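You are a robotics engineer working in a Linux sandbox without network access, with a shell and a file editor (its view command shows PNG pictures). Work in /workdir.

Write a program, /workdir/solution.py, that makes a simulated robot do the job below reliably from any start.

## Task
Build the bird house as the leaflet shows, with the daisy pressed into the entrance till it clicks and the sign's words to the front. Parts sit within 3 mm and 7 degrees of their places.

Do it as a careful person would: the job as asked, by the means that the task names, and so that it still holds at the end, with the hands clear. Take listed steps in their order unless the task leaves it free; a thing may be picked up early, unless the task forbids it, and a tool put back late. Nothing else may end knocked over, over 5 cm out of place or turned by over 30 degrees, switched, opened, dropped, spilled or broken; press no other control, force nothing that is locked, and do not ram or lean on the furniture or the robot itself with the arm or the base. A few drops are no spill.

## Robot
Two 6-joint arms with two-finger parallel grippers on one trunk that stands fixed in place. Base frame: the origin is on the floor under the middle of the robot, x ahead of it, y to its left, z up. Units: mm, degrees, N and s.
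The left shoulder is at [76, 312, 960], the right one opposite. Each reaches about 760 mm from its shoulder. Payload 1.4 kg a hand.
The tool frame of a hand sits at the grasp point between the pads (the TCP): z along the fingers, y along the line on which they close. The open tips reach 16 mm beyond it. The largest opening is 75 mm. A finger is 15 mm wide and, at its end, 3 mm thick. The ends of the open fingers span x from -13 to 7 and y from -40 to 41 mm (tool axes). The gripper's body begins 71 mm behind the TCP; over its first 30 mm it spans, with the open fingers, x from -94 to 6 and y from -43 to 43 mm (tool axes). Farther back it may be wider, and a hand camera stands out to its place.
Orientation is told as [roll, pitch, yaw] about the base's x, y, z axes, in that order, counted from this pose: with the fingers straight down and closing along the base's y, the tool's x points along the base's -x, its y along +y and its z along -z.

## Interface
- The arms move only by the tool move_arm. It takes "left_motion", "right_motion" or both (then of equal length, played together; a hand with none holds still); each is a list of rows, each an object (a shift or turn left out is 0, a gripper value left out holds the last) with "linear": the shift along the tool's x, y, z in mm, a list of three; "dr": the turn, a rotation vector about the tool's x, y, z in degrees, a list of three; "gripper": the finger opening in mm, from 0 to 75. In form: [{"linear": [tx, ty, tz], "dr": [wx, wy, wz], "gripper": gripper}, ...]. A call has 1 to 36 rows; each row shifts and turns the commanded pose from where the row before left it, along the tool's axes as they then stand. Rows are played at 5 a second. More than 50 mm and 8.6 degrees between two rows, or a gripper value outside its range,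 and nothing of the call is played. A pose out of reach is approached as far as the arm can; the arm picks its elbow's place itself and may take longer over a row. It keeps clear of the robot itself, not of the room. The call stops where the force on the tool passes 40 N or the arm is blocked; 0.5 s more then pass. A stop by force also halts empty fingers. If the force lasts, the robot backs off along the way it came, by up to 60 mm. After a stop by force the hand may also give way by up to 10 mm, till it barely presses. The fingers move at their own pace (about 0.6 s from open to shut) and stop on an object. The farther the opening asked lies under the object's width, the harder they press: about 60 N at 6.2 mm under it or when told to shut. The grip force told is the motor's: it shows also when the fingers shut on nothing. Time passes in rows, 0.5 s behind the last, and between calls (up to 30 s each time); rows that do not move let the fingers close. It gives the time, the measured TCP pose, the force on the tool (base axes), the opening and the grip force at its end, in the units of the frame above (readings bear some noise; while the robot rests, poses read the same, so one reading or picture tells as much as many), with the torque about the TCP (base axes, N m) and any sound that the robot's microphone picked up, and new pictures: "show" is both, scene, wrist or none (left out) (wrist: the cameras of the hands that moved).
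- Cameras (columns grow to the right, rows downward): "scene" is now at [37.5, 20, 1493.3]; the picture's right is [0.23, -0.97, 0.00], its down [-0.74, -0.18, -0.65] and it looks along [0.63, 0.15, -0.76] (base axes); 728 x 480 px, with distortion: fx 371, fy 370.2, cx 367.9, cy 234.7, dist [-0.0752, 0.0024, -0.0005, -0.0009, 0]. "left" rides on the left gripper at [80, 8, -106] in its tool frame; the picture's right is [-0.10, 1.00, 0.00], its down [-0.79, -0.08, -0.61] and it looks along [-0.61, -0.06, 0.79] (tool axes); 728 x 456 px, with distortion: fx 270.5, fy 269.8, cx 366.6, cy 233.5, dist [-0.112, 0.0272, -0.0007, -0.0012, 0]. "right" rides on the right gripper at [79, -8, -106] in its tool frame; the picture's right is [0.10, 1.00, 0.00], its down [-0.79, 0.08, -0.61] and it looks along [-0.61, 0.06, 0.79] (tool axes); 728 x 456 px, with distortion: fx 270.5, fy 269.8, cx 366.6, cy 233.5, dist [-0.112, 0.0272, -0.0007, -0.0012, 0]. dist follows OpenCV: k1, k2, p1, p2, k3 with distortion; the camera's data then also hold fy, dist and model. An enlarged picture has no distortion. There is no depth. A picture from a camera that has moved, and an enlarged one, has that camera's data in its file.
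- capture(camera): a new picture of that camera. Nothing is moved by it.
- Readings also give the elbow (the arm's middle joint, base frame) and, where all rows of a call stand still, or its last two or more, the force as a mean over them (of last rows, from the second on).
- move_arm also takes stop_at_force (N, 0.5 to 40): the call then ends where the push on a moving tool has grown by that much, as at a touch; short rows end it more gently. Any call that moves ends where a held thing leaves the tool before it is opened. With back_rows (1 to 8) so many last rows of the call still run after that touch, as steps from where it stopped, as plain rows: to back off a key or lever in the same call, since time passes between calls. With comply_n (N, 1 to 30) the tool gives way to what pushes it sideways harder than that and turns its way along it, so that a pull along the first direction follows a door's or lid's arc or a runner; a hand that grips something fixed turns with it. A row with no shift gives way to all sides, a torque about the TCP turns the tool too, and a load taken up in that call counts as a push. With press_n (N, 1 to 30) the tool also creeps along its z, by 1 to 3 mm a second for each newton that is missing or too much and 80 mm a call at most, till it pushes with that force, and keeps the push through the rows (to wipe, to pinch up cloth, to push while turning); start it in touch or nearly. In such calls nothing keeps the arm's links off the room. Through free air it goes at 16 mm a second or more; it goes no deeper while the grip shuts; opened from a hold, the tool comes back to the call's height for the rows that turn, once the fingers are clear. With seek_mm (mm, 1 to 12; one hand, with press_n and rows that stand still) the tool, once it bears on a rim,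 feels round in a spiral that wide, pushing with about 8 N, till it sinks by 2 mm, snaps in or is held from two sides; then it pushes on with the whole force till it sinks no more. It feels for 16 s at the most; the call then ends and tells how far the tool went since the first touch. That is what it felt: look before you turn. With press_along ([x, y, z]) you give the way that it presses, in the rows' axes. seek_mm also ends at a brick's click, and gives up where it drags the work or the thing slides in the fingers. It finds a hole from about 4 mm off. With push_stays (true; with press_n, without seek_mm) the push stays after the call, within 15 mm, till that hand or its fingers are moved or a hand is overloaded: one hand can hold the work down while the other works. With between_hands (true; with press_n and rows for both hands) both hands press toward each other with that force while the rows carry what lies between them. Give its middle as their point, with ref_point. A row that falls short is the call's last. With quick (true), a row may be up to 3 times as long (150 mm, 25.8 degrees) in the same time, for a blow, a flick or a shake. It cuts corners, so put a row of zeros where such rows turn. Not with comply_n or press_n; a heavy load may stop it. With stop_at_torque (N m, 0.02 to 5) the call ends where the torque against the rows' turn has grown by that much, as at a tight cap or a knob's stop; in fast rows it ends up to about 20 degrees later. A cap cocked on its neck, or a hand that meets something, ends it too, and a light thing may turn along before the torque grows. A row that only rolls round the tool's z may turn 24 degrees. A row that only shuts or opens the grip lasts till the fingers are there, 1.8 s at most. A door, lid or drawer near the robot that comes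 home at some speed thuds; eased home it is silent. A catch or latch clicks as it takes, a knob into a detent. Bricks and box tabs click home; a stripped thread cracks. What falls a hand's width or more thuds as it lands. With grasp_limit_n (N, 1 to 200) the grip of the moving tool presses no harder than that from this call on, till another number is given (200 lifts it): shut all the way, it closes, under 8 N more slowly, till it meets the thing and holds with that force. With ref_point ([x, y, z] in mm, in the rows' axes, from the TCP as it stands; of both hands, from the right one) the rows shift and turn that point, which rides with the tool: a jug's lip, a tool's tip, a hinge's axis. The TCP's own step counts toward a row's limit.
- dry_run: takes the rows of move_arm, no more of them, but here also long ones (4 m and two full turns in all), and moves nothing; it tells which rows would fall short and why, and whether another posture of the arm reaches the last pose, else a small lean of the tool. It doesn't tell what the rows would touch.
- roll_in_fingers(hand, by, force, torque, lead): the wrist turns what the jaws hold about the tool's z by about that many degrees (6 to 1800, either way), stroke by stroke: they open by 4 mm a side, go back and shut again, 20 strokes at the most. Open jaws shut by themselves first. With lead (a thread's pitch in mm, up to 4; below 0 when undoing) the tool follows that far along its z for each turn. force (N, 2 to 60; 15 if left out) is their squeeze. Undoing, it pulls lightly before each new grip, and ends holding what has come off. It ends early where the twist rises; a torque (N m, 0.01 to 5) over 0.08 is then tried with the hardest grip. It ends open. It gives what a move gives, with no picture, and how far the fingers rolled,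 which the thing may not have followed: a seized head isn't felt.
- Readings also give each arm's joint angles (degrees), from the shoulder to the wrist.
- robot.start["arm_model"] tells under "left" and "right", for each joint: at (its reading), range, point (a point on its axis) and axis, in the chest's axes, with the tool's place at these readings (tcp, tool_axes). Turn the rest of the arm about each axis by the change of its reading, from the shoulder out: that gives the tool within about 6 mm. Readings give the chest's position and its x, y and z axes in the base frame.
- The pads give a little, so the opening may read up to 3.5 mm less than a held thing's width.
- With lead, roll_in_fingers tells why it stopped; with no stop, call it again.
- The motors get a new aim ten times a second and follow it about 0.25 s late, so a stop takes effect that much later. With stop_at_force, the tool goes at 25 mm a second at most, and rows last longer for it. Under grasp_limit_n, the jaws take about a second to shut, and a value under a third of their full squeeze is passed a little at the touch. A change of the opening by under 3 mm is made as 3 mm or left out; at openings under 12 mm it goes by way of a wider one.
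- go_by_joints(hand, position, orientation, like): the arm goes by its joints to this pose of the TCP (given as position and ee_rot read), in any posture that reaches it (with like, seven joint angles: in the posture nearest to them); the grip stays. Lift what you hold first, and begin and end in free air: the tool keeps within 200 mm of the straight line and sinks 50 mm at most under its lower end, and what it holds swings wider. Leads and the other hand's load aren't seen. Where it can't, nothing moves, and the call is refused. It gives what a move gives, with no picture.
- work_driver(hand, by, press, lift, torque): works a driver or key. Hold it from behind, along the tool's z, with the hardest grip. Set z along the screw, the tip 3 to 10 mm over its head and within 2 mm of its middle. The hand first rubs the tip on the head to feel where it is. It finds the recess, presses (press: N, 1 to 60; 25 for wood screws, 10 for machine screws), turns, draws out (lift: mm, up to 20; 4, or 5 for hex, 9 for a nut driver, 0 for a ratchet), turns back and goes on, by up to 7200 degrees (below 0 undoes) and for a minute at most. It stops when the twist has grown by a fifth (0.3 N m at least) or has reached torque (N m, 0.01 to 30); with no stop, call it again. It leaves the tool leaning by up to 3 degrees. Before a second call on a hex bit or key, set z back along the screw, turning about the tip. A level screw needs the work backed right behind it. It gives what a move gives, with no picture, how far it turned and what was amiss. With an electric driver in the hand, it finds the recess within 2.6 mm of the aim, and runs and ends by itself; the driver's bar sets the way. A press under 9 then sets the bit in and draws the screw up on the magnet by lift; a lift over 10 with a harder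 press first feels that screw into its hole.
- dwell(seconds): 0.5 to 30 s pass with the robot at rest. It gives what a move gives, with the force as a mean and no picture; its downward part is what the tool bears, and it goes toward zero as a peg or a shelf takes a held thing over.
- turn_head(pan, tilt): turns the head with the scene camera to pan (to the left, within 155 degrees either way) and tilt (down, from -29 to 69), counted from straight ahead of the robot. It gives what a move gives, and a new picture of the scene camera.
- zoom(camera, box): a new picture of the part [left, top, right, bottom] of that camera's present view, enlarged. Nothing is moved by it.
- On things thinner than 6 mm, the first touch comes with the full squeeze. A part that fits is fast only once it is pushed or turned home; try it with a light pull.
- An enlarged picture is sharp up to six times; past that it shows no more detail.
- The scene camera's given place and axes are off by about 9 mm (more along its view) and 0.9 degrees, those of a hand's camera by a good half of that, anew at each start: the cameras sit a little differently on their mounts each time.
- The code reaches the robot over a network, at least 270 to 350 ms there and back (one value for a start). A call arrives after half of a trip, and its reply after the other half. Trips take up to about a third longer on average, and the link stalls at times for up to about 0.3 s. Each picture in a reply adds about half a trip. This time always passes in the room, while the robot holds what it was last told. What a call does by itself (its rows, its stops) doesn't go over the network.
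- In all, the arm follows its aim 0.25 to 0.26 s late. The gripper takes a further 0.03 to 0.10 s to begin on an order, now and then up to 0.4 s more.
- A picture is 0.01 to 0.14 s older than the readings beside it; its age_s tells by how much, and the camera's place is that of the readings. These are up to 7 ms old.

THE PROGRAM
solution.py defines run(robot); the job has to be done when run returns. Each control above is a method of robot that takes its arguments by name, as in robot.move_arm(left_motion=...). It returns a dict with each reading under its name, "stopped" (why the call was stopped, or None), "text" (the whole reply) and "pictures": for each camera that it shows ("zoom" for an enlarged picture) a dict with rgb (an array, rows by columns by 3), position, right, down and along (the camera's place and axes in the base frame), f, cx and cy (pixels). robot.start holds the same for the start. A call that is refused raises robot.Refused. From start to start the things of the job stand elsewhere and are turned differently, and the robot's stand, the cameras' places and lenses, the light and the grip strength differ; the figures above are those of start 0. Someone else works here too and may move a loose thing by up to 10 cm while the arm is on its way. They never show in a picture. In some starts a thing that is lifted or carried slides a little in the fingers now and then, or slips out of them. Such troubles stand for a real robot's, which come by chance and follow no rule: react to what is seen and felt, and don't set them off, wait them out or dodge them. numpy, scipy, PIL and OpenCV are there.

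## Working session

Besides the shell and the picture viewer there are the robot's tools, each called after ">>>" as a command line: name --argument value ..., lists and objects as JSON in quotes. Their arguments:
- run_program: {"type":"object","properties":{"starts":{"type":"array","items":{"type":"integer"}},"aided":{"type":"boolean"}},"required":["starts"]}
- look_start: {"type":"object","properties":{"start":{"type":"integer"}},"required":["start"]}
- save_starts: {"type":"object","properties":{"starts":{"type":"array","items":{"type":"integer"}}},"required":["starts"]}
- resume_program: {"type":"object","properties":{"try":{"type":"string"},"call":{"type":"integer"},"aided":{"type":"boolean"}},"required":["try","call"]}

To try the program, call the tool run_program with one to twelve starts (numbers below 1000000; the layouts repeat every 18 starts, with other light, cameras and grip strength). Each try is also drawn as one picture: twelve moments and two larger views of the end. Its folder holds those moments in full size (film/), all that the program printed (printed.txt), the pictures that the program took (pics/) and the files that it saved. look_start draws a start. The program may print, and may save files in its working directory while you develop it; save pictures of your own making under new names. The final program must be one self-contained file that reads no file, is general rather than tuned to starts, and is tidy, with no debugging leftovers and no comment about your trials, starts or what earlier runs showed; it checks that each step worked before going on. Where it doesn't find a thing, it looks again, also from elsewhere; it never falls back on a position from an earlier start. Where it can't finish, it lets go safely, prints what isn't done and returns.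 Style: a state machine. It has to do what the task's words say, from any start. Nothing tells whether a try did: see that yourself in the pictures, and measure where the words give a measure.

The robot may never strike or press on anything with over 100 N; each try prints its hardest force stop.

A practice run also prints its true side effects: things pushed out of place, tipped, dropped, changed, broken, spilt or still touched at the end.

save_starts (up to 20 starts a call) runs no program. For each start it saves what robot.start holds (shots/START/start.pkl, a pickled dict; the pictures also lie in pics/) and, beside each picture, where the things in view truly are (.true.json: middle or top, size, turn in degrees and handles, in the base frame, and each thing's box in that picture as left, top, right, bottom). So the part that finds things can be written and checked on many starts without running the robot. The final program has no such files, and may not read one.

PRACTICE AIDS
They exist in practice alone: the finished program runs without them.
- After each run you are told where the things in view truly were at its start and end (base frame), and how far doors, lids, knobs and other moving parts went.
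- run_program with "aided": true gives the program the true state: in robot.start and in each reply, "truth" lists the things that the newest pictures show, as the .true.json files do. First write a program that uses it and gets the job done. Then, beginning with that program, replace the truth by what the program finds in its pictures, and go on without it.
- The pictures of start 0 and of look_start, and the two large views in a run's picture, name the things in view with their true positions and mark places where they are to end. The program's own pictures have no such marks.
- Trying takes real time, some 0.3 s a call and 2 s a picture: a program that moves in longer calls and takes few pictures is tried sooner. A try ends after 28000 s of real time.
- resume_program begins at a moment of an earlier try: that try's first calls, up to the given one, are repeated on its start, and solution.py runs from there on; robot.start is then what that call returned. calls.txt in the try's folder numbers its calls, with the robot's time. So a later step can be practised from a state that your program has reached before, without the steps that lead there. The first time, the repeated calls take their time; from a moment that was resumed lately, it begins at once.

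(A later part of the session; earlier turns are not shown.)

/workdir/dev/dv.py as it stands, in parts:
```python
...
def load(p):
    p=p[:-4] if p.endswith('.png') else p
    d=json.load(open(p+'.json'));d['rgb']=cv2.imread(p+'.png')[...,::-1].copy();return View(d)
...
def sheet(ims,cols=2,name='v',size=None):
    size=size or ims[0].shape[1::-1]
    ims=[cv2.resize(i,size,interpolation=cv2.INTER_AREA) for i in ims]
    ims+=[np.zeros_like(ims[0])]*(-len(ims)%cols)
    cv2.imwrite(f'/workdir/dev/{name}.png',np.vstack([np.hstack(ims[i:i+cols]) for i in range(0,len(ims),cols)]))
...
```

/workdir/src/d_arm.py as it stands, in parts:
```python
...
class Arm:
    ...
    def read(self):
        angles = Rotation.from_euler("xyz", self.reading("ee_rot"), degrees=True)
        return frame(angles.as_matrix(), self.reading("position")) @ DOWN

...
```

```bash
cd /workdir; cat src/c_parts.py src/d_arm.py
```

```text
# ---------------------------------------------------------------- the kit
# Each part has x to its right and y to its back, and its origin where it bears on what carries it.

def mirrored(half):
    """A whole outline from its right half, which is listed from the bottom up."""
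    return list(half) + [(-x, z) for x, z in half[::-1] if x]


def peg(width, thick, length, taper=0.8):
    return slab(mirrored([(width / 2 - taper, -length), (width / 2, 2.5 - length), (width / 2, 0)]), thick)


def on_faces(outline, thick):
    return [mark(outline, side * thick / 2, UPRIGHT) for side in (-1, 1)]


POST_HOLES = [(42, 64), (-42, 64), (42, -20), (-42, -20)]
PLATE = Shape([block(200, 160, -16, 0)],
              [mark(rectangle(13, 13, x, y), 0) for x, y in POST_HOLES]
              + [mark(rectangle(41, 5, x, -68), 0) for x in (-60, 60)] + [mark(rectangle(9, 5, -73.5, -46), 0)]
              + [mark(oval(24, 13, x, y, 20), 0) for x, y in ((2, -38), (-2, -54), (2, -70))])

POST_SIDE = np.array([(10, -10, 0), (10, -2.6, 0), (5.7, -2.6, 0), (5.7, 2.6, 0), (10, 2.6, 0)])
POST = Shape([Prism(np.concatenate([apply(turn(Z * 90 * k), POST_SIDE)[:, :2] for k in range(4)]), 0, 100),
              peg(12, 12, 11)], (), 2.5)
WALL = Shape([slab(mirrored([(34, 0), (35.5, 3), (35.5, 97), (34, 100)]), 4)], (), 2.5)
GABLE_OUTLINE = mirrored([(34, 0), (35.5, 3), (35.5, 119), (0, 154)])
GABLE = Shape([slab(GABLE_OUTLINE, 4)], (), 2.5)
ENTRANCE_HEIGHT = 84
ENTRANCE = Shape([slab(GABLE_OUTLINE, 4)],
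                 [ring for size in (25, 28, 39) for ring in on_faces(oval(size, size, 0, ENTRANCE_HEIGHT), 4)], 2.5)
PICKET = np.array(mirrored([(5, 0), (5, 33), (0, 40)]))
FENCE = Shape([slab(PICKET + (x, 0), 5) for x in (-24, -8, 8, 24)]
              + [block(64, 4, low, low + 7) for low in (0, 20)] + [peg(40, 4, 11)], (), 1.5)
SIGN = Shape([peg(8, 4, 11.5), block(15, 11, 0, 4), block(12, 4, 4, 46), slab(oval(48, 32, 0, 60), 6)], (), 1.5)
BIRD = Shape([peg(6, 6, 11.5, 0.5), Prism(oval(12, 12, corners=16), 0, 3.6), slab(oval(30, 21, 0, 14), 14),
              slab(oval(14, 14, 12, 26.5), 12), slab([(18.5, 23.7), (25.5, 25.7), (18.5, 28.3)], 5),
              slab([(-13.5, 14.5), (-8.5, 21.5), (-22.5, 31.5), (-27.3, 24.5)], 6)], (), 1.2)
PETAL = oval(16, 12, 19, 0, 16)
DAISY = Shape([Prism(oval(24, 24), -9, 0), Prism(oval(30, 30), 0, 15)]
              + [Prism(PETAL, 1, 4, turn(Z * 45 * k)) for k in range(8)], [mark(oval(17, 17), 15)], 1.5)
ROOF_SLOPE = [(0, 0), (66, -66), (69.5, -62.5), (3.5, 3.5)]
ROOF = Shape([slab(ROOF_SLOPE, 122), slab([(-x, z) for x, z in ROOF_SLOPE[::-1]], 122), block(14, 122, 2, 26),
              block(14, 78, -22, -10)], [mark(rectangle(7, 7), 26)])

BOARD = Shape([block(280, 300, -6, 0)], (), 6)
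TABLE_TOP, BOARD_TOP, PLATE_TOP = 750.0, 756.0, 766.0


def hull(*solids):
    return Shape(solids, (), 9)


def grasps(point, closing, width, depth=6.0, cost=0.0, turns=(0, 180)):
    """Ways for the hand to hold a point of a part, at all tilts; closing is the heading of the closing line."""
    return [Grasp(tool_pose(point, closing - 90 + flip, tilt) @ shift(0, 0, -depth), width, cost)
            for flip in turns for tilt in range(-140, 141, 10)]


Grasp = collections.namedtuple("Grasp", "hand width cost")


class Kind:
    """A kind of part: its look, its rough solid, its likeness to itself, how to hold it and how deep it goes in."""

    def __init__(self, name, shape, solid, twins, sink, holds, tilt=25):
        self.name, self.shape, self.solid, self.sink, self.grasps = name, shape, solid, sink, holds
        self.tilt = tilt
        self.twins = [turn(Z * 360 * k / twins) for k in range(twins)]
        self.low, self.high = shape.points[:, 2].min(), shape.points[:, 2].max()
        self.balls = np.c_[solid.points, np.zeros(len(solid.points))]


GABLE_SOLID = hull(slab(mirrored([(35.5, 0), (35.5, 119), (0, 154)]), 4))
GABLE_GRASPS = (grasps((0, 0, 126), 90, 4) + grasps((0, 0, 112), 90, 4, cost=0.2)
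                + grasps((0, 0, 113), 0, 71, 9, 1.5) + grasps((0, 0, 104), 0, 71, 6, 2.5))
A_POST = Kind("post", POST, hull(block(20, 20, 0, 100), block(12, 12, -11, 0)), 4, 11,
              grasps((0, 0, 80), 90, 20, 3, turns=(0,)))
A_WALL = Kind("side wall", WALL, hull(block(71, 4, 0, 100)), 2, 100,
              grasps((0, 0, 82), 90, 4, turns=(0,)) + grasps((0, 0, 90), 0, 71, 6, 2.5, (0,)))
A_GABLE = Kind("plain gable", GABLE, GABLE_SOLID, 2, 100, GABLE_GRASPS)
AN_ENTRANCE = Kind("entrance gable", ENTRANCE, GABLE_SOLID, 1, 100, GABLE_GRASPS)
A_DAISY = Kind("daisy", DAISY, hull(Prism(oval(24, 24, corners=8), -9, 0), Prism(oval(55, 55, corners=12), 1, 4),
                                    Prism(oval(30, 30, corners=24), 0, 15)), 8, 9,
               [g for closing in (0, 15, 30) for g in grasps((0, 0, 11.5), closing, 30, 12, turns=(0,))])
A_SIGN = Kind("sign", SIGN, hull(block(8, 4, -11.5, 0), block(15, 11, 0, 4), block(12, 4, 4, 46),
                                 slab(oval(48, 32, 0, 60, 12), 6)), 1, 11.5,
              grasps((0, 0, 60), 90, 6) + grasps((0, 0, 60), 0, 48, 5, 0.5))
A_FENCE = Kind("fence", FENCE, hull(block(64, 5, 0, 27), block(58, 5, 27, 40), block(40, 4, -11, 0)), 2, 11,
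               grasps((0, 0, 24), 90, 5, turns=(0,)) + grasps((0, 0, 22), 0, 64, 5, 0.3, (0,)))
A_ROOF = Kind("roof", ROOF, hull(*ROOF.solids), 2, 22, grasps((0, 0, 13), 0, 14, 11, turns=(0,)))
A_BIRD = Kind("bird", BIRD, hull(block(6, 6, -11.5, 0), block(12, 12, 0, 4), slab(oval(30, 21, 0, 14, 8), 14),
                                 block(14, 12, 20, 33.5, 12), block(52, 6, 22, 30, -1)), 1, 11.5,
              grasps((0, 0, 15), 90, 14, 8) + grasps((-0.9, 0, 25), 0, 52.8, 7, 1.0))

# The leaflet's steps: each part and its place on the plate.
STEPS = ([(A_POST, shift(x, y, 0)) for x, y in POST_HOLES]
         + [(A_WALL, standing(x, 22, 0, 90)) for x in (42, -42)]
         + [(A_GABLE, shift(0, 64, 0)), (AN_ENTRANCE, shift(0, -20, 0)),
            (A_DAISY, shift(0, -22, ENTRANCE_HEIGHT) @ UPRIGHT), (A_SIGN, shift(-73.5, -46, 0)),
            (A_FENCE, shift(-60, -68, 0)), (A_FENCE, shift(60, -68, 0)),
            (A_ROOF, shift(0, 22, 154)), (A_BIRD, shift(0, 22, 180))])

# The holders on the two boards: the part that each carries, its place, and its width, depth and height.
HOLDERS = {"left": [(A_POST, (x, -110, 12), (24, 24, 12)) for x in (105, 35, -35, -105)]
           + [(A_WALL, (x, -20, 0), (84, 16, 20)) for x in (65, -65)]
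           + [(A_GABLE, (-65, 90, 0), (84, 16, 20)), (AN_ENTRANCE, (65, 90, 0), (84, 16, 20))],
           "right": [(A_SIGN, (95, -30, 12), (20, 16, 12)), (A_BIRD, (100, 85, 12), (18, 18, 12))]
           + [(A_FENCE, (x, -110, 12), (52, 16, 12)) for x in (-85, 15)]}
BOARDS = {side: Shape(BOARD.solids + [block(w, d, 0, h, x, y) for _, (x, y, _), (w, d, h) in holders], (), 5)
          for side, holders in HOLDERS.items()}


# ---------------------------------------------------------------- arms

JOINTS = [0, 1, 3, 4, 5, 6]


class Chain:
    """The joints of one arm."""

    def __init__(self, model, chest):
        self.rest = np.array(model["at"])[JOINTS]
        self.range = np.array(model["range"])[JOINTS]
        self.points = np.array(model["point"])[JOINTS] + chest
        self.axes = unit(np.array(model["axis"])[JOINTS])
        self.tool = frame(Rotation.from_matrix(np.array(model["tool_axes"]).T).as_matrix(), model["tcp"] + chest)
        self.skews = np.array([np.cross(np.eye(3), axis) for axis in self.axes])
        self.squares = self.skews @ self.skews

    def forward(self, joints):
        """Tool poses, and the joints' points and axes, for rows of joint angles."""
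        angles = np.radians(joints - self.rest)[..., None, None]
        turns = np.eye(3) + np.sin(angles) * self.skews + (1 - np.cos(angles)) * self.squares
        links = np.tile(np.eye(4), (len(joints), 6, 1, 1))
        links[..., :3, :3] = turns
        links[..., :3, 3] = self.points - np.einsum("njab,jb->nja", turns, self.points)
        for k in range(1, 6):
            links[:, k] = links[:, k - 1] @ links[:, k]
        points = np.einsum("njab,jb->nja", links[..., :3, :3], self.points) + links[..., :3, 3]
        return links[:, 5] @ self.tool, points, np.einsum("njab,jb->nja", links[..., :3, :3], self.axes)

    def solve(self, poses):
        """Joint angles for tool poses, and how far each misses its pose."""
        poses = np.array(poses).reshape(-1, 4, 4)
        side = self.axes[0, 2]
        away = poses[:, :3, 3] - self.points[0]
        heading = np.degrees(np.arctan2(away[:, 1], away[:, 0]))
        twist = wrap(np.degrees(np.arctan2(-poses[:, 0, 1], poses[:, 1, 1])) - heading)
        joints = np.tile([0.0, 50.0, 75.0, 35.0, 90.0, 0.0], (len(poses), 1))
        joints[:, 0], joints[:, 5] = side * heading, -side * twist
        for _ in range(16):
            tools, points, axes = self.forward(joints)
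            miss = np.c_[poses[:, :3, 3] - tools[:, :3, 3],
                         200 * Rotation.from_matrix(poses[:, :3, :3] @ tools[:, :3, :3].swapaxes(1, 2)).as_rotvec()]
            if norm(miss).max() < 0.05:
                break
            slopes = np.concatenate([np.cross(axes, tools[:, None, :3, 3] - points), 200 * axes], 2)
            step = np.degrees(np.linalg.solve(slopes @ slopes.swapaxes(1, 2) + 40 * np.eye(6),
                                              slopes @ miss[..., None]))[..., 0]
            joints += step * np.minimum(1, 25 / (np.abs(step).max(1, keepdims=True) + 1e-9))
        return joints, norm(miss)

    def room(self, joints):
        room = np.minimum(joints - self.range[:, 0], self.range[:, 1] - joints).min(1)
        return np.minimum(room, (joints[:, 2] - 15) / 2)


SIDEWAYS = frame(np.array([Y, Z, X]).T)
FINGER_FACE = np.array([(0.6, 14.7), (2.55, 14.7), (7.7, -12.7), (22.15, -46.5), (0.6, -46.5)])
FINGER_MARKS = {side: Shape([], [mark(FINGER_FACE * (side, 1), 6.0, SIDEWAYS)], 1.0) for side in (-1, 1)}
FINGER_PROFILE = np.array([(-0.7, 17), (3.5, 17), (9, -12), (24.5, -47), (26, -62), (1, -62)])
FINGER_BLADE = np.array([(7, 17), (-7, 17), (-52, -33), (-88, -55), (-88, -62), (7, -62)])
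FINGERS = {side: Shape([Prism(FINGER_PROFILE * (side, 1), -6, 7, SIDEWAYS), slab(FINGER_BLADE, 4, 1.5 * side)], (), 50)
           for side in (-1, 1)}
PALM = Shape([block(102, 90, -90, -59, -43)], (), 50)


def finger_rim(points):
    return (points[:, 2] > -45) & ((np.abs(points[:, 1]) > 1) | (points[:, 2] > 14.6))


class Arm:
    """One arm with its hand and camera. It learns where the hand truly is from what that camera sees.

    The unknowns are six joint offsets, six joint gains, a shift of the shoulder and a shift and turn of the tool.
    """

    SPREAD = np.r_[1, 1, 1, 3, 3, 3, [0.5] * 6, [4] * 3, [2.5] * 3, [0.4] * 3]
    NOISE = np.r_[[0.9] * 3, [0.18] * 3]

    def __init__(self, link, name):
        start = link.robot.start
        self.link, self.name, self.side = link, name, 1 if name == "left" else -1
        self.chain = Chain(start["arm_model"][name], np.array(start["chest position"]))
        self.shoulder = self.chain.points[0]
        self.lens = View(start["pictures"][name])
        self.mount = inv(self.read) @ self.lens.pose
        self.errors, self.covariance = np.zeros(len(self.SPREAD)), np.diag(self.SPREAD ** 2)
        self.sighted, self.remainder = self.read, np.zeros(6)
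        self.aim = self.read

    def reading(self, key):
        return self.link.latest[f"{self.name}_{key}"]

    @property
    def read(self):
        angles = Rotation.from_euler("xyz", self.reading("ee_rot"), degrees=True)
        return frame(angles.as_matrix(), self.reading("position")) @ DOWN

    @property
    def joints(self):
        return np.array(self.reading("joint angles"))[JOINTS]

    @property
    def gap(self):
        return self.reading("finger_gap")

    @property
    def force(self):
        return np.array(self.reading("force"))

    @property
    def pose(self):
        return self.true_pose(self.read, self.joints)

    def bent(self, joints, errors):
        return joints + errors[:6] + errors[6:12] * (joints - (0, 40, 70, 50, 90, 0)) / 50

    def model(self, read, joints, errors):
        plain, true = self.chain.forward(np.array([joints, self.bent(joints, errors)]))[0]
        return shift(errors[12:15]) @ true @ inv(plain) @ read @ nudge(errors[15:])

    def true_pose(self, read, joints):
        away = offset(self.sighted, read) / np.r_[[120] * 3, [30] * 3]
        return self.model(read, joints, self.errors) @ nudge(self.remainder * np.exp(-away @ away))

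    def forward(self, joints):
        """True tool poses and joint places for rows of joint readings."""
        tools, points, _ = self.chain.forward(self.bent(joints, self.errors))
        return shift(self.errors[12:15]) @ tools @ nudge(self.errors[15:]), points + self.errors[12:15]

    def solve(self, goals):
        """Joint readings for true poses, and for each the degrees left to the nearest end of a joint's way."""
        joints, miss = self.chain.solve(shift(-self.errors[12:15]) @ np.array(goals) @ inv(nudge(self.errors[15:])))
        joints = 2 * joints - self.bent(joints, self.errors)
        return joints, np.where(miss < 1, self.chain.room(joints), -20 - miss)

    def reads_for(self, goals):
        """The readings at which the hand is truly at the goals."""
        joints = self.solve(goals)[0]
        return [read @ inv(self.true_pose(read, q)) @ goal
                for goal, q, read in zip(goals, joints, self.chain.forward(joints)[0])]

    def learn(self, pose, trust=1.0):
        """Takes in that the hand has been seen at this pose."""
        read, joints = self.read, self.joints
        for _ in range(2):
            guess = self.model(read, joints, self.errors)
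            slopes = np.array([offset(guess, self.model(read, joints, self.errors + step)) / 0.1
                               for step in np.eye(len(self.errors)) * 0.1]).T
            spread = slopes @ self.covariance @ slopes.T + np.diag(2 * self.NOISE ** 2 / trust)
            gain = self.covariance @ slopes.T @ np.linalg.inv(spread)
            self.errors = self.errors + gain @ offset(guess, pose)
            self.covariance = self.covariance - gain @ slopes @ self.covariance
        self.covariance += np.diag((0.02 * self.SPREAD) ** 2)
        self.sighted, self.remainder = read, offset(self.model(read, joints, self.errors), pose)

    def cover(self, pose=np.eye(4)):
        """What of the hand may hide things from its camera."""
        return [(FINGERS[s], pose @ shift(0, s * self.gap / 2, 0)) for s in (-1, 1)] + [(PALM, pose)]

    def picture(self, points=None, margin=12):
        """A picture, placed in the tool's frame; enlarged so that it holds the points (in that frame) if given."""
        if points is None:
            view = self.link.capture(self.name)
        else:
            view = self.link.enlarge(self.name, self.lens, apply(inv(self.mount), points), margin)
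        view.pose = self.mount
        return view

    def calibrate(self):
        """Finds where the camera sits on the hand, from the outline of the fingers at two openings."""
        items, given = [], self.mount
        for opening in (20, 75):
            self.grip(opening)
            view = self.picture([(6, y, z) for y in (-45, 45) for z in (16, -30)])
            items += [(view, FINGER_MARKS[s], lambda v, at=shift(0, s * self.gap / 2, 0):
                       given @ inv(nudge(v)) @ inv(given) @ at, (), finger_rim) for s in (-1, 1)]
        fit = Fit(items, [5, 5, 8, 0.4, 0.4, 0.4])
        fit.search(grid((11, 0.6), (11, 0.6), (18, 1.5), None, None, None), 2.4).refine((12, 8, 5, 3, 2, 2))
        if fit.support > 0.5:
            self.mount = given @ nudge(fit.value)
        return fit.support > 0.5

    def rows(self, reads, speed):
        """Rows that take the aim through poses, starting and ending gently."""
        poses = [self.aim] + list(reads)
        lengths = [max(norm(d[:3]) / speed, norm(d[3:]) / min(7.5, speed / 3.5), 1e-6)
                   for d in map(offset, poses[:-1], poses[1:])]
        counts = np.maximum(1, np.ceil(lengths)).astype(int)
        steps = []
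        for k, count in enumerate(counts):
            marks = list(np.arange(1, count + 1) / count)
            if k == 0 and lengths[k] > 0.9:
                marks.insert(0, 0.35 / count)
            if k == len(counts) - 1 and lengths[k] > 0.9:
                marks.insert(-1, 1 - 0.3 / count)
            steps += [between(poses[k], poses[k + 1], share) for share in marks]
        return steps

    def play(self, steps, opening=None, **options):
        """Takes the aim through these poses, one to a row. Tells whether nothing stopped it."""
        for first in range(0, len(steps), 36):
            part = steps[first:first + 36]
            rows = [{"linear": d[:3].tolist(), "dr": d[3:].tolist()} for d in map(offset, [self.aim] + part, part)]
            if opening is not None:
                rows[0]["gripper"] = float(opening)
            reply = self.link.call("move_arm", **{f"{self.name}_motion": rows}, **options)
            cut = reply["stopped"] is not None or "out of reach" in reply["text"]
            self.aim = self.read if cut else part[-1]
            if cut:
                return False
        return True

    def grip(self, opening, **options):
        self.play([self.aim], opening, **options)

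    def go(self, *goals, speed=30, opening=None, **options):
        """Moves through true poses in free air."""
        done = self.play(self.rows(self.reads_for(goals), speed), opening, **options)
        lag = offset(self.aim, self.read)
        if norm(lag[:3]) > 6 or norm(lag[3:]) > 1.5:
            self.aim = self.read
        return done

    def settle(self, goal, point=(0, 0, 0), within=0.5, tries=5):
        """Corrects the aim until a point of the tool is where the goal has it."""
        wanted = self.reads_for([goal])[0] @ shift(point)
        for attempt in range(tries + 1):
            miss = offset(self.read @ shift(point), wanted)
            if attempt == tries or (norm(miss[:3]) < within and norm(miss[3:]) < max(0.5, within)):
                return miss
            aim = self.aim @ about(point, nudge(miss * (1.0 if norm(miss[:3]) > 3 else 0.7)))
            self.play(self.rows([aim], 10))


class Link:
    """The line to the robot; it keeps the latest readings."""

    def __init__(self, robot):
        self.robot, self.latest = robot, dict(robot.start)

    def call(self, control, **arguments):
        reply = getattr(self.robot, control)(**arguments)
        if "left_position" in reply:
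            self.latest = reply
        return reply

    def capture(self, camera):
        return View(self.call("capture", camera=camera)["pictures"][camera])

    def enlarge(self, camera, lens, points, margin):
        """An enlarged picture that holds the points, which are given in the camera's axes."""
        pixels = lens.pixels(np.asarray(points))
        size = np.array([lens.width, lens.height])
        low, high = (pixels.min(0) - margin).clip(0, size), (pixels.max(0) + margin).clip(0, size)
        half = size * max(((high - low) / size).max(), 1 / 6) / 2
        if half[0] > 0.42 * size[0]:
            return self.capture(camera)
        middle = ((low + high) / 2).clip(half, size - half)
        box = [int(round(v)) for v in (*(middle - half), *(middle + half))]
        return View(self.call("zoom", camera=camera, box=box)["pictures"]["zoom"])
```

```bash
cd /workdir; cat src/e_plan.py dev/dv.py dev/off.py dev/spy.py dev/ex2.py
```

```text
# ---------------------------------------------------------------- planning clear moves

def finger_balls():
    """Small balls (x, y, z, radius) over both faces of the finger that closes from +y."""
    rows = []
    for z in (16, 12, 7, 1, -6, -14, -23, -33, -45, -57):
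        back = np.interp(z, (-55, -33, 16), (-88, -52, -6))
        thick = np.interp(z, (-60, -46, -12, 16), (24, 22, 7.7, 2.5))
        margin = np.interp(z, (-50, 16), (3, 1))
        for x in np.linspace(back, 6, 3 + int((6 - back) / 14)):
            rows += [(x, 0, z, 1), (x, thick, z, margin)]
    return np.array(rows)


FINGER_BALLS = finger_balls()
BODY_BALLS = np.array([(x, y, z, 11) for x in np.linspace(-87, -1, 6) for y in np.linspace(-36, 36, 5)
                       for z in (-68, -94)]
                      + [(-44, 0, -120, 50), (-44, 0, -160, 55), (90, 0, -118, 28), (60, 0, -122, 16),
                         (30, 0, -125, 16)])
SURROUNDINGS = [(hull(block(2000, 2400, 700, TABLE_TOP, 800)), np.eye(4)),
                (hull(block(300, 830, 600, 900)), np.eye(4))]
SCENERY = hull(Prism([(190, TABLE_TOP), (420, TABLE_TOP), (300, 1040)], -220, 230, UPRIGHT),
               block(220, 220, TABLE_TOP, 860, 130, -590), block(400, 900, TABLE_TOP, 1050, 540, -700))


def hand_balls(opening):
    finger = FINGER_BALLS + (0, opening / 2, 0, 0)
    return np.concatenate([finger, finger * (1, -1, 1, 1), BODY_BALLS])


def placed(balls, poses):
    """The balls at each of several poses."""
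    poses = np.array(poses).reshape(-1, 4, 4)
    centres = balls[:, :3] @ poses[:, :3, :3].swapaxes(1, 2) + poses[:, None, :3, 3]
    return np.concatenate([centres, np.broadcast_to(balls[:, 3:], centres.shape[:2] + (1,))], 2)


def arm_balls(arm, joints, balls):
    """The hand's balls and those of the forearm, for rows of joint readings."""
    tools, points = arm.forward(np.reshape(joints, (-1, 6)))
    share = np.linspace(0, 1, 5)[:, None]
    forearm = points[:, 2:3] * (1 - share) + points[:, 3:4] * share
    return np.concatenate([placed(balls, tools), np.concatenate([forearm, np.full((len(tools), 5, 1), 52)], 2)], 1)


class Room:
    """What stands in the way: shapes at their poses, and the balls of the other arm."""

    FAR = 30.0

    def __init__(self, things, balls=None):
        self.solids, self.balls = [(solid, inv(pose)) for shape, pose in things for solid in shape.solids], balls

    def gap(self, balls):
        """For each row of balls the least distance to anything."""
        flat = balls.reshape(-1, 4)
        gap = np.full(len(flat), self.FAR)
        reach = flat[:, 3:] + self.FAR
        for solid, back in self.solids:
            p = apply(solid.back @ back, flat[:, :3])
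            near = (p + reach > (*solid.outline.min(0), solid.low)) & (p - reach < (*solid.outline.max(0), solid.high))
            near = np.flatnonzero(near.all(1))
            if len(near):
                gap[near] = np.minimum(gap[near], solid.depth(apply(back, flat[near, :3])) - flat[near, 3])
        if self.balls is not None:
            for ball in self.balls:
                gap = np.minimum(gap, norm(flat[:, :3] - ball[:3]) - flat[:, 3] - ball[3])
        return gap.reshape(balls.shape[:-1]).min(-1)


def route(arm, goal, room, balls, margin=14.0):
    """True poses that lead the hand clear to the goal, by way of raised postures where needed; or None."""
    (end,), (slack,) = arm.solve([goal])
    if slack < 0:
        return None
    ends = np.array([arm.joints, end])
    end_gaps, end_places = room.gap(arm_balls(arm, ends, balls)), arm.forward(ends)[0][:, :3, 3]
    legs = {}

    def leg(a, b):
        if (a, b) not in legs:
            steps = int(np.abs(np.subtract(a, b) * (3, 3, 2, 1.5, 1.5, 1)).max() / 7) + 2
            joints = np.linspace(a, b, steps)
            away = norm(arm.forward(joints)[0][:, None, :3, 3] - end_places)
            needed = np.minimum(margin, (end_gaps - 1.5 + 0.15 * away).min(1))
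            legs[a, b] = joints[1:] if (room.gap(arm_balls(arm, joints, balls)) >= needed).all() else None
        return legs[a, b]

    def raised(joints, lift, fold):
        joints = joints + (0, -lift - fold, fold, lift, 0, 0)
        return tuple(joints.clip(arm.chain.range[:, 0] + 5, arm.chain.range[:, 1] - 5) if lift else joints)

    lifts = [(0, 0)] + [(lift, fold) for lift in (4, 9, 15, 24, 35) for fold in (0, 18)]
    for first, second in sorted(itertools.product(lifts, lifts), key=np.sum):
        stations = [tuple(ends[0]), raised(ends[0], *first), raised(ends[1], *second), tuple(ends[1])]
        pairs = [(a, b) for a, b in zip(stations, stations[1:]) if a != b]
        if all(leg(*pair) is not None for pair in pairs[::2] + pairs[1::2]):
            return [pose for pair in pairs for pose in arm.forward(leg(*pair))[0]][:-1] + [goal]
    return None


Way = collections.namedtuple("Way", "cost part back")


def opening_for(grasp, play=14):
    return min(75, grasp.width + play)


def backs(hand, length=45.0):
    """The shifts by which an open hand may leave a part: along its fingers, or more upward."""
    return [shift(unit(up * Z - hand[:3, 2]) * length) for up in (0, 1.5)]


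def ways(arm, kind, grasps, pose, out, room, play):
    """For each grasp that works with the part at this pose, its best Way; out is the shift that frees the part."""
    options = [(k, pose @ twin) for k in range(len(grasps)) for twin in kind.twins
               if (pose @ twin @ grasps[k].hand)[2, 2] < -0.2]
    if not options:
        return {}
    hands = np.array([part @ grasps[k].hand for k, part in options])
    slack = arm.solve(hands)[1]
    options, hands = [o for o, s in zip(options, slack) if s > 3], hands[slack > 3]
    if not options:
        return {}
    stations = np.array([[hand, shift(out / 2) @ hand, shift(out) @ hand]
                         + [between(np.eye(4), back, share) @ hand for back in backs(hand) for share in (0.3, 0.6, 1)]
                         for hand in hands])
    joints, slack = arm.solve(stations.reshape(-1, 4, 4))
    found = {}
    for (k, part), hand, joints, slack in zip(options, hands, joints.reshape(-1, 9, 6), slack.reshape(-1, 9)):
        if slack[:3].min() < 3:
            continue
        balls = hand_balls(opening_for(grasps[k], play))
        gap = room.gap(arm_balls(arm, joints, balls))
        own = Room([(kind.solid, part)]).gap(arm_balls(arm, joints[3:], balls))
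        for n, back in enumerate(backs(hand)):
            used = [0, 1, 2, 3 + 3 * n, 4 + 3 * n, 5 + 3 * n]
            if slack[used].min() > 3 and gap[used].min() > 0.5 and own[3 * n:3 * n + 3].min() > 0:
                cost = 8 / slack[used].min() + 2 / (1 + gap[used].min()) + 0.1 * n
                if k not in found or cost < found[k].cost:
                    found[k] = Way(cost, part, back)
    return found


def fitting(kind):
    """The grasps at which the open hand doesn't touch the part itself."""
    own = Room([(kind.solid, np.eye(4))])
    return [g for g in kind.grasps if own.gap(placed(hand_balls(opening_for(g)), g.hand))[0] > 0]


Plan = collections.namedtuple("Plan", "cost arm grasp pick place")


def plans(arm, kind, pose, rise, goal, room):
    """The ways for an arm to take a part from its pose to its goal with one grasp, the best first."""
    usable = fitting(kind)
    places = ways(arm, kind, usable, goal, goal[:3, 2] * (kind.sink + 18), room, 8)
    usable = [usable[k] for k in places]
    picks = ways(arm, kind, usable, pose, Z * rise, room, 14)
    found = []
    for k, place in enumerate(places.values()):
        if k in picks:
            hand = usable[k].hand
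            tilt = np.degrees(np.arctan2(-hand[2, 0], -hand[2, 2]))
            cost = usable[k].cost + picks[k].cost + place.cost + (abs(tilt - kind.tilt) / 30) ** 1.5
            found.append(Plan(cost, arm, usable[k], picks[k], place))
    return sorted(found, key=lambda plan: plan.cost)
import sys,glob,json,pickle,time
for f in sorted(glob.glob('/workdir/src/*.py')):
    exec(compile(open(f).read(),f,'exec'))
np.set_printoptions(precision=2,suppress=True,linewidth=170)
def load(p):
    p=p[:-4] if p.endswith('.png') else p
    d=json.load(open(p+'.json'));d['rgb']=cv2.imread(p+'.png')[...,::-1].copy();return View(d)
def draw(view,things,cover=(),s=1,im=None,color=(0,0,255)):
    if im is None: im=cv2.resize(view.rgb[...,::-1],None,fx=s,fy=s,interpolation=cv2.INTER_CUBIC)
    for sh,T in things:
        o=Outline(view,sh,T,cover)
        for p in o.pixels:
            q=(p+.5)*s-.5
            cv2.circle(im,(int(q[0]*16),int(q[1]*16)),10,color,-1,cv2.LINE_AA,4)
    return im
def sheet(ims,cols=2,name='v',size=None):
    size=size or ims[0].shape[1::-1]
    ims=[cv2.resize(i,size,interpolation=cv2.INTER_AREA) for i in ims]
    ims+=[np.zeros_like(ims[0])]*(-len(ims)%cols)
    cv2.imwrite(f'/workdir/dev/{name}.png',np.vstack([np.hstack(ims[i:i+cols]) for i in range(0,len(ims),cols)]))
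def start(i): return pickle.load(open(f'/workdir/shots/{i}/start.pkl','rb'))
def truth(i):
    out={}
    for cam in ('scene','left','right'):
        for th in json.load(open(f'/workdir/shots/{i}/pics/000_{cam}.true.json'))['things']:
            if th['centre'] not in [t['centre'] for t in out.get(th['name'],[])]: out.setdefault(th['name'],[]).append(th)
    return out
def asview(d):
    v=View.__new__(View);v.__dict__.update(d);return v
exec(open('/workdir/dev/dv.py').read())
class FR:
    def __init__(s,i): s.start=start(i)
KN={'corner post':A_POST,'side wall':A_WALL,'plain gable':A_GABLE,'entrance gable':AN_ENTRANCE,'daisy ring':A_DAISY,'garden sign':A_SIGN,'picket fence':A_FENCE,'pitched roof':A_ROOF,'wooden bird':A_BIRD}
def true_pose(t):
    k=KN[t['name']]
    if k is A_BIRD and t['tilt']>60: return standing(*t['centre'],t['yaw'])@turn(X*90)@shift(0.9,0,-11)
    T=standing(t['centre'][0],t['centre'][1],t['foot_top_z'][0]-k.low,t['yaw'])
    return T@shift(.9,0,0) if k is A_BIRD else T
def layout(i):
    T=truth(i);parts=[(KN[n],true_pose(t)) for n in KN for t in T.get(n,[])]
    t=T['lawn plate'][0];P=standing(*t['centre'][:2],766,t['yaw'])
    g=[p for k,p in parts if k is AN_ENTRANCE][0];BL=standing(g[0,3],g[1,3],756,yaw_of(g))@shift(-65,-90,0)
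    s=[p for k,p in parts if k is A_SIGN]
    if s: BR=standing(s[0][0,3],s[0][1,3],756,yaw_of(s[0]))@shift(-95,30,0)
    else: BR=shift(0,-590,0)@BL
    for side,B in (('left',BL),('right',BR)):
        for k,p,_ in HOLDERS[side]:
            Q=B@shift(p)
            if k is not A_BIRD and not any(norm(q[:2,3]-Q[:2,3])<20 for _,q in parts): parts.append((k,Q))
    return P,BL,BR,parts
def arms(i):
    l=Link(FR(i));return {h:Arm(l,h) for h in ('left','right')}
def tiltof(g): return round(np.degrees(np.arctan2(-g.hand[2,0],-g.hand[2,2])))
def sim(i,P2,verbose=True,only=None):
    P,BL,BR,parts=layout(i);A=arms(i);mid=(BL[:3,3]+BR[:3,3])/2
    fixed=SURROUNDINGS+[(SCENERY,shift(mid[0],mid[1],0)),(BOARDS['left'],BL),(BOARDS['right'],BR),(PLATE,P2)];done=[];out=[]
    for k,slot in STEPS:
        c=[n for n,(kk,_) in enumerate(parts) if kk is k]
        if not c: out.append((k.name,None));done.append((k.solid,P2@slot));continue
        _,Q=parts.pop(min(c,key=lambda n:abs(parts[n][1][1,3])))
        if only is None or k in only:
            room=Room(fixed+done+[(kk.solid,q) for kk,q in parts])
            h='left' if Q[1,3]>mid[1] else 'right'
            pl=plans(A[h],k,Q,35,P2@slot,room)
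            out.append((k.name,pl[0] if pl else False))
        done.append((k.solid,P2@slot))
    return out
def brief(out): return ' '.join(n[:3]+('?' if p is None else ' XX' if p is False else f':{p.grasp.width:.0f}/{tiltof(p.grasp)}({p.cost:.1f})') for n,p in out)


import pickle, time, sys, traceback
np.set_printoptions(precision=2,suppress=True,linewidth=170)
LOG=[]
class Spy:
    def __init__(s,robot):
        s._r=robot;s.start=robot.start;s.Refused=robot.Refused;s._n=0;s._f=open('spy.txt','w');s.truth=robot.start.get('truth');s._t=0
    def __getattr__(s,name):
        def f(**k):
            r=getattr(s._r,name)(**k);s._n+=1
            if r.get('truth'): s.truth=r['truth']
            h='left' if 'left_motion' in k or k.get('camera')=='left' or k.get('hand')=='left' else 'right'
            extra=[l for l in r['text'].split('\n') if not l.startswith(('time_s','left','right','chest','head pan'))]
            line=f"{s._n} {name} "+str({a:(len(b) if 'motion' in a else b) for a,b in k.items()})
            if 'left_position' in r:
                s._t=r['time_s']
                line+=f" t={r['time_s']} p={r[h+'_position']} r={r[h+'_ee_rot']} f={r[h+'_force']} gap={r[h+'_finger_gap']} g={r[h+'_grip_force']}"
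                odd=[a for a in r if not a.startswith(('time_s','left','right','chest','head pan','text','pictures','truth','stopped'))]
                line+=f" stopped={r['stopped']} "+str({a:r[a] for a in odd})+' | '.join(extra)[:300]
            s._f.write(line+'\n');s._f.flush()
            return r
        return f
_run=run
def run(robot):
    global SPY
    SPY=Spy(robot)
    try: _run(SPY)
    except Exception: traceback.print_exc(file=sys.stdout)
    pickle.dump(LOG,open('log.pkl','wb'))
    print('cpu',time.process_time(),'calls',SPY._n,'t',SPY._t)

import pickle, time
np.set_printoptions(precision=2,suppress=True,linewidth=170)
LOG=[]
def setup(robot,hands=('left','right')):
    link=Link(robot);A={h:Arm(link,h) for h in ('left','right')}
    TR={}
    for h,a in A.items(): a.go(tool_pose([250,a.side*480,1000],a.side*20,0))
    r=link.call('turn_head',pan=0,tilt=52);sv=View(r['pictures']['scene'])
    for t in r['truth']: TR.setdefault(t['name'],[]).append(t)
    t=TR['lawn plate'][0];P=standing(t['centre'][0],t['centre'][1],766,t['yaw'])
    for h in hands:
        a=A[h];s=a.side
        a.go(tool_pose([330,s*250,1010],-s*20,15))
        for k,(d,yaw,tilt) in enumerate((((-70,60,170),-35,10),((-40,60,150),-80,5),((-90,10,140),5,15))):
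            a.go(tool_pose(P[:3,3]+np.array(d)*(1,s,1),s*yaw,tilt))
            if k==0: print('mount',a.calibrate(),a.mount[:3,3])
            H=a.pose;v=a.picture(apply(inv(H)@P,PLATE.points),30 if k==0 else 12)
            f=Fit([(v,PLATE,lambda x:inv(H@nudge(x))@P,a.cover())],[10,10,10,4,4,4])
            f.search(grid((24,1.5),(24,1.5),None,None,None,(6,1.5)),2.4).refine((16,12,8,5,3,2,2))
            print('learn',f.value,f.support,f.doubt);a.learn(H@nudge(f.value))
        print(a.errors)
        a.go(tool_pose([330,s*250,1010],-s*20,15));a.go(tool_pose([250,s*480,1000],s*20,0))
    return link,A,TR,P,sv
```

View /workdir/start0/pics/000_scene.png

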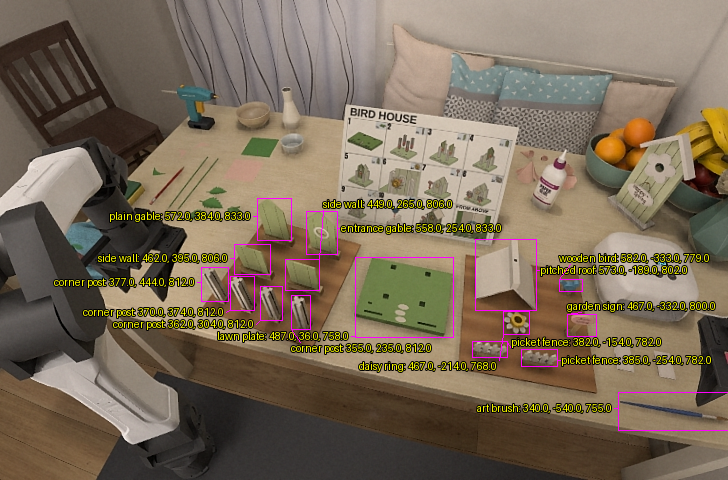

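```bash
cd /workdir; cat dev/ex3.py dev/ex4.py; ls runs/002_start0/pics runs/003_start0/pics | head -80; cat shots/0/pics/000_scene.true.json | head -c 2500
```

```text
def fitplate(a,P,held=None,margin=12):
    H=a.pose;v=a.picture(apply(inv(H)@P,PLATE.points),margin)
    cov=a.cover()+([held] if held else [])
    f=Fit([(v,PLATE,lambda x:inv(H@nudge(x))@P,cov)],[4,4,4,1,1,1.5])
    f.search(grid((8,1),(8,1),None,None,None,(3,1)),2.4).refine((12,8,5,3,2,2))
    print('plate',f.value,round(f.support,2),f.doubt)
    return v,H@nudge(f.value)
def run(robot):
    link,A,TR,P,sv=setup(robot,('left',));a=A['left']
    posts=sorted(TR['corner post'],key=lambda t:t['centre'][1]);t=posts[0]
    Q=standing(t['centre'][0],t['centre'][1],768,t['yaw'])
    Hg=tool_pose(Q[:3,3]+(0,0,88),t['yaw']+90,25)
    a.go(shift(-20,0,90)@Hg,opening=45);a.go(Hg@shift(0,0,-45))
    H=a.pose;v=a.picture(apply(inv(H)@Q,POST.points),30)
    f=Fit([(v,POST,lambda x:inv(H)@Q@nudge(x),a.cover())],[4,4,1,.7,.7,2]).search(grid((8,.7),(8,.7),None,None,None,None),2.4).refine((12,8,5,3,2,2))
    print('post',f.value,f.support,f.doubt);LOG.append(('pre',v.__dict__,inv(H)@Q@nudge(f.value)))
    Q2=Q@nudge(f.value);Hg=Q2@inv(Q)@Hg;Q=Q2
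    a.go(Hg,speed=15);print('settle',a.settle(Hg,within=1));a.grip(0);print(a.gap)
    G=inv(a.pose)@Q;print('G',offset(inv(Hg)@Q,G))
    a.go(shift(0,0,45)@a.pose,speed=12)
    holes=[P@shift(x,y,0) for x,y in POST_HOLES];S=min(holes,key=lambda T:norm(T[:3,3]-a.shoulder))
    S=min([S@turn(Z*90*k) for k in range(4)],key=lambda T:abs(wrap(yaw_of(T)+90+40)));slot=inv(P)@S
    a.go(shift(0,0,70)@S@inv(G));a.go(shift(0,0,25)@S@inv(G))
    for k in range(2):
        v,H=fitplate(a,P,(POST,G));a.learn(H)
        v2=a.picture(apply(G,POST.points[POST.points[:,2]<70]),30)
        f=Fit([(v2,POST,lambda x:G@nudge(x),a.cover())],[2,2,1.5,1.5,1.5,1.5]).search(grid((3,.5),(3,.5),None,None,None,None),1.4).refine((8,5,3,2,2))
        print('held',f.value,f.support,f.doubt);G=G@nudge(f.value)
        LOG.append(('plate',v.__dict__,inv(H)@P,G));LOG.append(('held',v2.__dict__,inv(H)@P,G))
        a.go(shift(0,0,25)@S@inv(G))
    def tip(): return apply(inv(S)@a.pose@G,(0,0,-11))
    def at(d): return a.read_for(S@shift(d)@inv(G))
    print('plain descents')
    for k in range(3):
        a.play([at((0,0,z)) for z in (20,26,26,23,20,17,15,15)]);print(tip(),a.force)
    print('slanted')
    for k in range(3):
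        a.play([at(d) for d in [(4,4,20),(8,8,28),(8,8,28),(6,6,25),(4,4,22),(2,2,18),(0,0,15),(0,0,15)]]);print(tip(),a.force)
    print('degauss')
    for k in range(3):
        a.play([at((r*np.cos(i*1.571),r*np.sin(i*1.571),15+r*np.cos(i*1.571+.8))) for i,r in enumerate(np.linspace(5,0,16))]);print(tip(),a.force)
    print('small steps')
    c=np.array([0,0,15.])
    for d in [(1,0,0)]*4+[(-1,0,0)]*6+[(0,1,0)]*4+[(0,-1,0)]*6:
        c=c+d;a.play([at(c)]);print(c,tip())
    c=np.zeros(3)
    for k in range(4):
        a.play([at(c+d) for d in [(4,4,20),(8,8,28),(8,8,28),(6,6,25),(4,4,22),(2,2,18),(0,0,15),(0,0,15)]]);e=tip();print('learn',c,e);c[:2]-=e[:2]
    c[:2]+=e[:2]
    for z in (12,9,6,3,0,-3,-6,-9,-12,-16,-20,-25):
        a.play([at(c+(0,0,z))]);print(z,tip(),a.force,[l for l in link.latest['text'].split('\n') if 'sound' in l.lower() or 'click' in l.lower()])

    r=link.call('capture',camera='scene');print([t for t in r['truth'] if t['name'] in('corner post','lawn plate')])
    a.aim=a.read;a.grip(0)
    a.play([at((0,0,z)) for z in (0,2,4,6,8,10)]);print('pull',tip(),a.force)
    r=link.call('capture',camera='scene');print([t for t in r['truth'] if t['name'] in('corner post','lawn plate')])
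    a.play([at((0,0,z)) for z in (6,2,-2,-5,-5)]);print('back',tip(),a.force)
    # turn the plate about its middle
    todo=wrap(-90-yaw_of(P));step=np.clip(todo,-45,45)
    H0=a.pose;C=P[:3,3]
    a.go(*[shift(0,0,-3)@about(C,turn(Z*step*u))@H0 for u in np.linspace(.1,1,10)],speed=10);print('turned',step,a.force,a.joints)
    r=link.call('capture',camera='scene');print([t for t in r['truth'] if t['name'] in('corner post','lawn plate')])
    print('expected',(about(C,turn(Z*step))@P)[:3,3],yaw_of(P)+step)
    a.aim=a.read;a.grip(45);a.go(a.pose@shift(0,0,-50));a.go(tool_pose([250,480,1000],20,0))
    r=link.call('capture',camera='scene')
    pickle.dump(LOG,open('log.pkl','wb'))

def run(robot):
    link=Link(robot);A={h:Arm(link,h) for h in ('left','right')}
    for h,a in A.items(): a.go(tool_pose([190,a.side*520,1020],a.side*55,0))
    r=link.call('turn_head',pan=0,tilt=52);sv=View(r['pictures']['scene'])
    LOG.append((sv.__dict__,r['truth']))
    for y in (300,0,-300):
        r=link.call('zoom',camera='scene',box=[int(v) for v in np.r_[sv.project(np.array([470,y,780.]))-(121,80),sv.project(np.array([470,y,780.]))+(121,80)]])
        LOG.append((View(r['pictures']['zoom']).__dict__,r['truth']))
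runs/002_start0/pics:
000_left.json
000_left.png
000_right.json
000_right.png
000_scene.json
000_scene.png
001_zoom.json
001_zoom.png
002_zoom.json
002_zoom.png
003_zoom.json
003_zoom.png
004_zoom.json
004_zoom.png
005_zoom.json
005_zoom.png
006_zoom.json
006_zoom.png
007_zoom.json
007_zoom.png
008_zoom.json
008_zoom.png
009_zoom.json
009_zoom.png

runs/003_start0/pics:
000_left.json
000_left.png
000_right.json
000_right.png
000_scene.json
000_scene.png
002_left.json
002_left.png
002_scene.json
002_scene.png
003_left.json
003_left.png
065_left.json
065_left.png
067_left.json
067_left.png
068_left.json
068_left.png
070_zoom.json
070_zoom.png
071_left.json
071_left.png
072_zoom.json
072_zoom.png
073_left.json
073_left.png
073_scene.json
073_scene.png
074_zoom.json
074_zoom.png
{"time_s": 0.0, "things": [{"name": "lawn plate", "centre": [487.0, 36.0, 758.0], "size": [200.0, 160.0, 16.0], "yaw": -91.0, "tilt": 0, "foot_top_z": [750.0, 766.0], "box": [355, 257, 453, 337]}, {"name": "corner post", "centre": [377.0, 444.0, 812.0], "size": [20.0, 20.0, 111.0], "yaw": -96.0, "tilt": 0, "foot_top_z": [757.0, 868.0], "box": [201, 267, 228, 301]}, {"name": "corner post", "centre": [370.0, 374.0, 812.0], "size": [20.0, 20.0, 111.0], "yaw": -96.0, "tilt": 0, "foot_top_z": [757.0, 868.0], "box": [230, 276, 254, 310]}, {"name": "corner post", "centre": [362.0, 304.0, 812.0], "size": [20.0, 20.0, 111.0], "yaw": -96.0, "tilt": 0, "foot_top_z": [757.0, 868.0], "box": [260, 286, 282, 320]}, {"name": "corner post", "centre": [355.0, 235.0, 812.0], "size": [20.0, 20.0, 111.0], "yaw": -96.0, "tilt": 0, "foot_top_z": [757.0, 868.0], "box": [291, 295, 310, 329]}, {"name": "side wall", "centre": [462.0, 395.0, 806.0], "size": [71.0, 100.0, 4.0], "yaw": -96.0, "tilt": 90, "foot_top_z": [756.0, 856.0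], "box": [234, 244, 270, 274]}, {"name": "side wall", "centre": [449.0, 265.0, 806.0], "size": [71.0, 100.0, 4.0], "yaw": -96.0, "tilt": 90, "foot_top_z": [756.0, 856.0], "box": [285, 259, 319, 290]}, {"name": "plain gable", "centre": [572.0, 384.0, 833.0], "size": [71.0, 154.0, 4.0], "yaw": -96.0, "tilt": 90, "foot_top_z": [756.0, 910.0], "box": [257, 198, 291, 240]}, {"name": "entrance gable", "centre": [558.0, 254.0, 833.0], "size": [71.0, 154.0, 4.0], "yaw": -96.0, "tilt": 90, "foot_top_z": [756.0, 910.0], "box": [306, 211, 337, 254]}, {"name": "pitched roof", "centre": [573.0, -189.0, 802.0], "size": [139.0, 122.0, 92.0], "yaw": -89.0, "tilt": 0, "foot_top_z": [756.0, 848.0], "box": [475, 239, 536, 310]}, {"name": "picket fence", "centre": [382.0, -154.0, 782.0], "size": [64.0, 5.0, 51.0], "yaw": -89.0, "tilt": 0, "foot_top_z": [757.0, 808.0], "box": [472, 341, 507, 357]}, {"name": "picket fence", "centre": [385.0, -254.0, 782.0], "size": [64.0, 5.0, 51.0], "yaw": -89.0, "tilt": 0, "foot_top_z": [757.0, 808.0], "box": [521, 349, 557, 366]}, {"name": "garden sign", "centre": [467.0, -332.0, 800.0], "size": [48.0, 11.0, 88.0], "yaw": -89.0, "tilt": 0, "foot_top_z": [756.0, 844.0], "box": [567, 314, 596, 336]}, {"name": "wooden bird", "centre": [582.0, -333.0, 779.0], "size": [53.0, 14.0, 45.0], "yaw": -89.0, "tilt": 0, "foot_top_z": [756.0, 801.0], "box": [559, 279, 582, 291]}, {"name": "daisy ring", "centre": [467.0, -214.0, 768.0], "size": [54.0, 54.0, 
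```

```bash
cd /workdir; cat > dev/t1.py <<'E'
exec(open('/workdir/dev/dv.py').read())
ims=[cv2.imread(f'/workdir/runs/002_start0/pics/00{k}_zoom.png') for k in (2,3,4,5,6,7)]
sheet(ims,2)
E
python dev/t1.py; python -c "
import json
print([ (t['name'],t['centre']) for t in json.load(open('/workdir/shots/0/pics/000_scene.true.json'))['things']][-6:])
print(json.load(open('/workdir/shots/0/pics/000_scene.true.json')).keys())"
```

```text
[('picket fence', [382.0, -154.0, 782.0]), ('picket fence', [385.0, -254.0, 782.0]), ('garden sign', [467.0, -332.0, 800.0]), ('wooden bird', [582.0, -333.0, 779.0]), ('daisy ring', [467.0, -214.0, 768.0]), ('art brush', [340.0, -540.0, 755.0])]
dict_keys(['time_s', 'things'])
```

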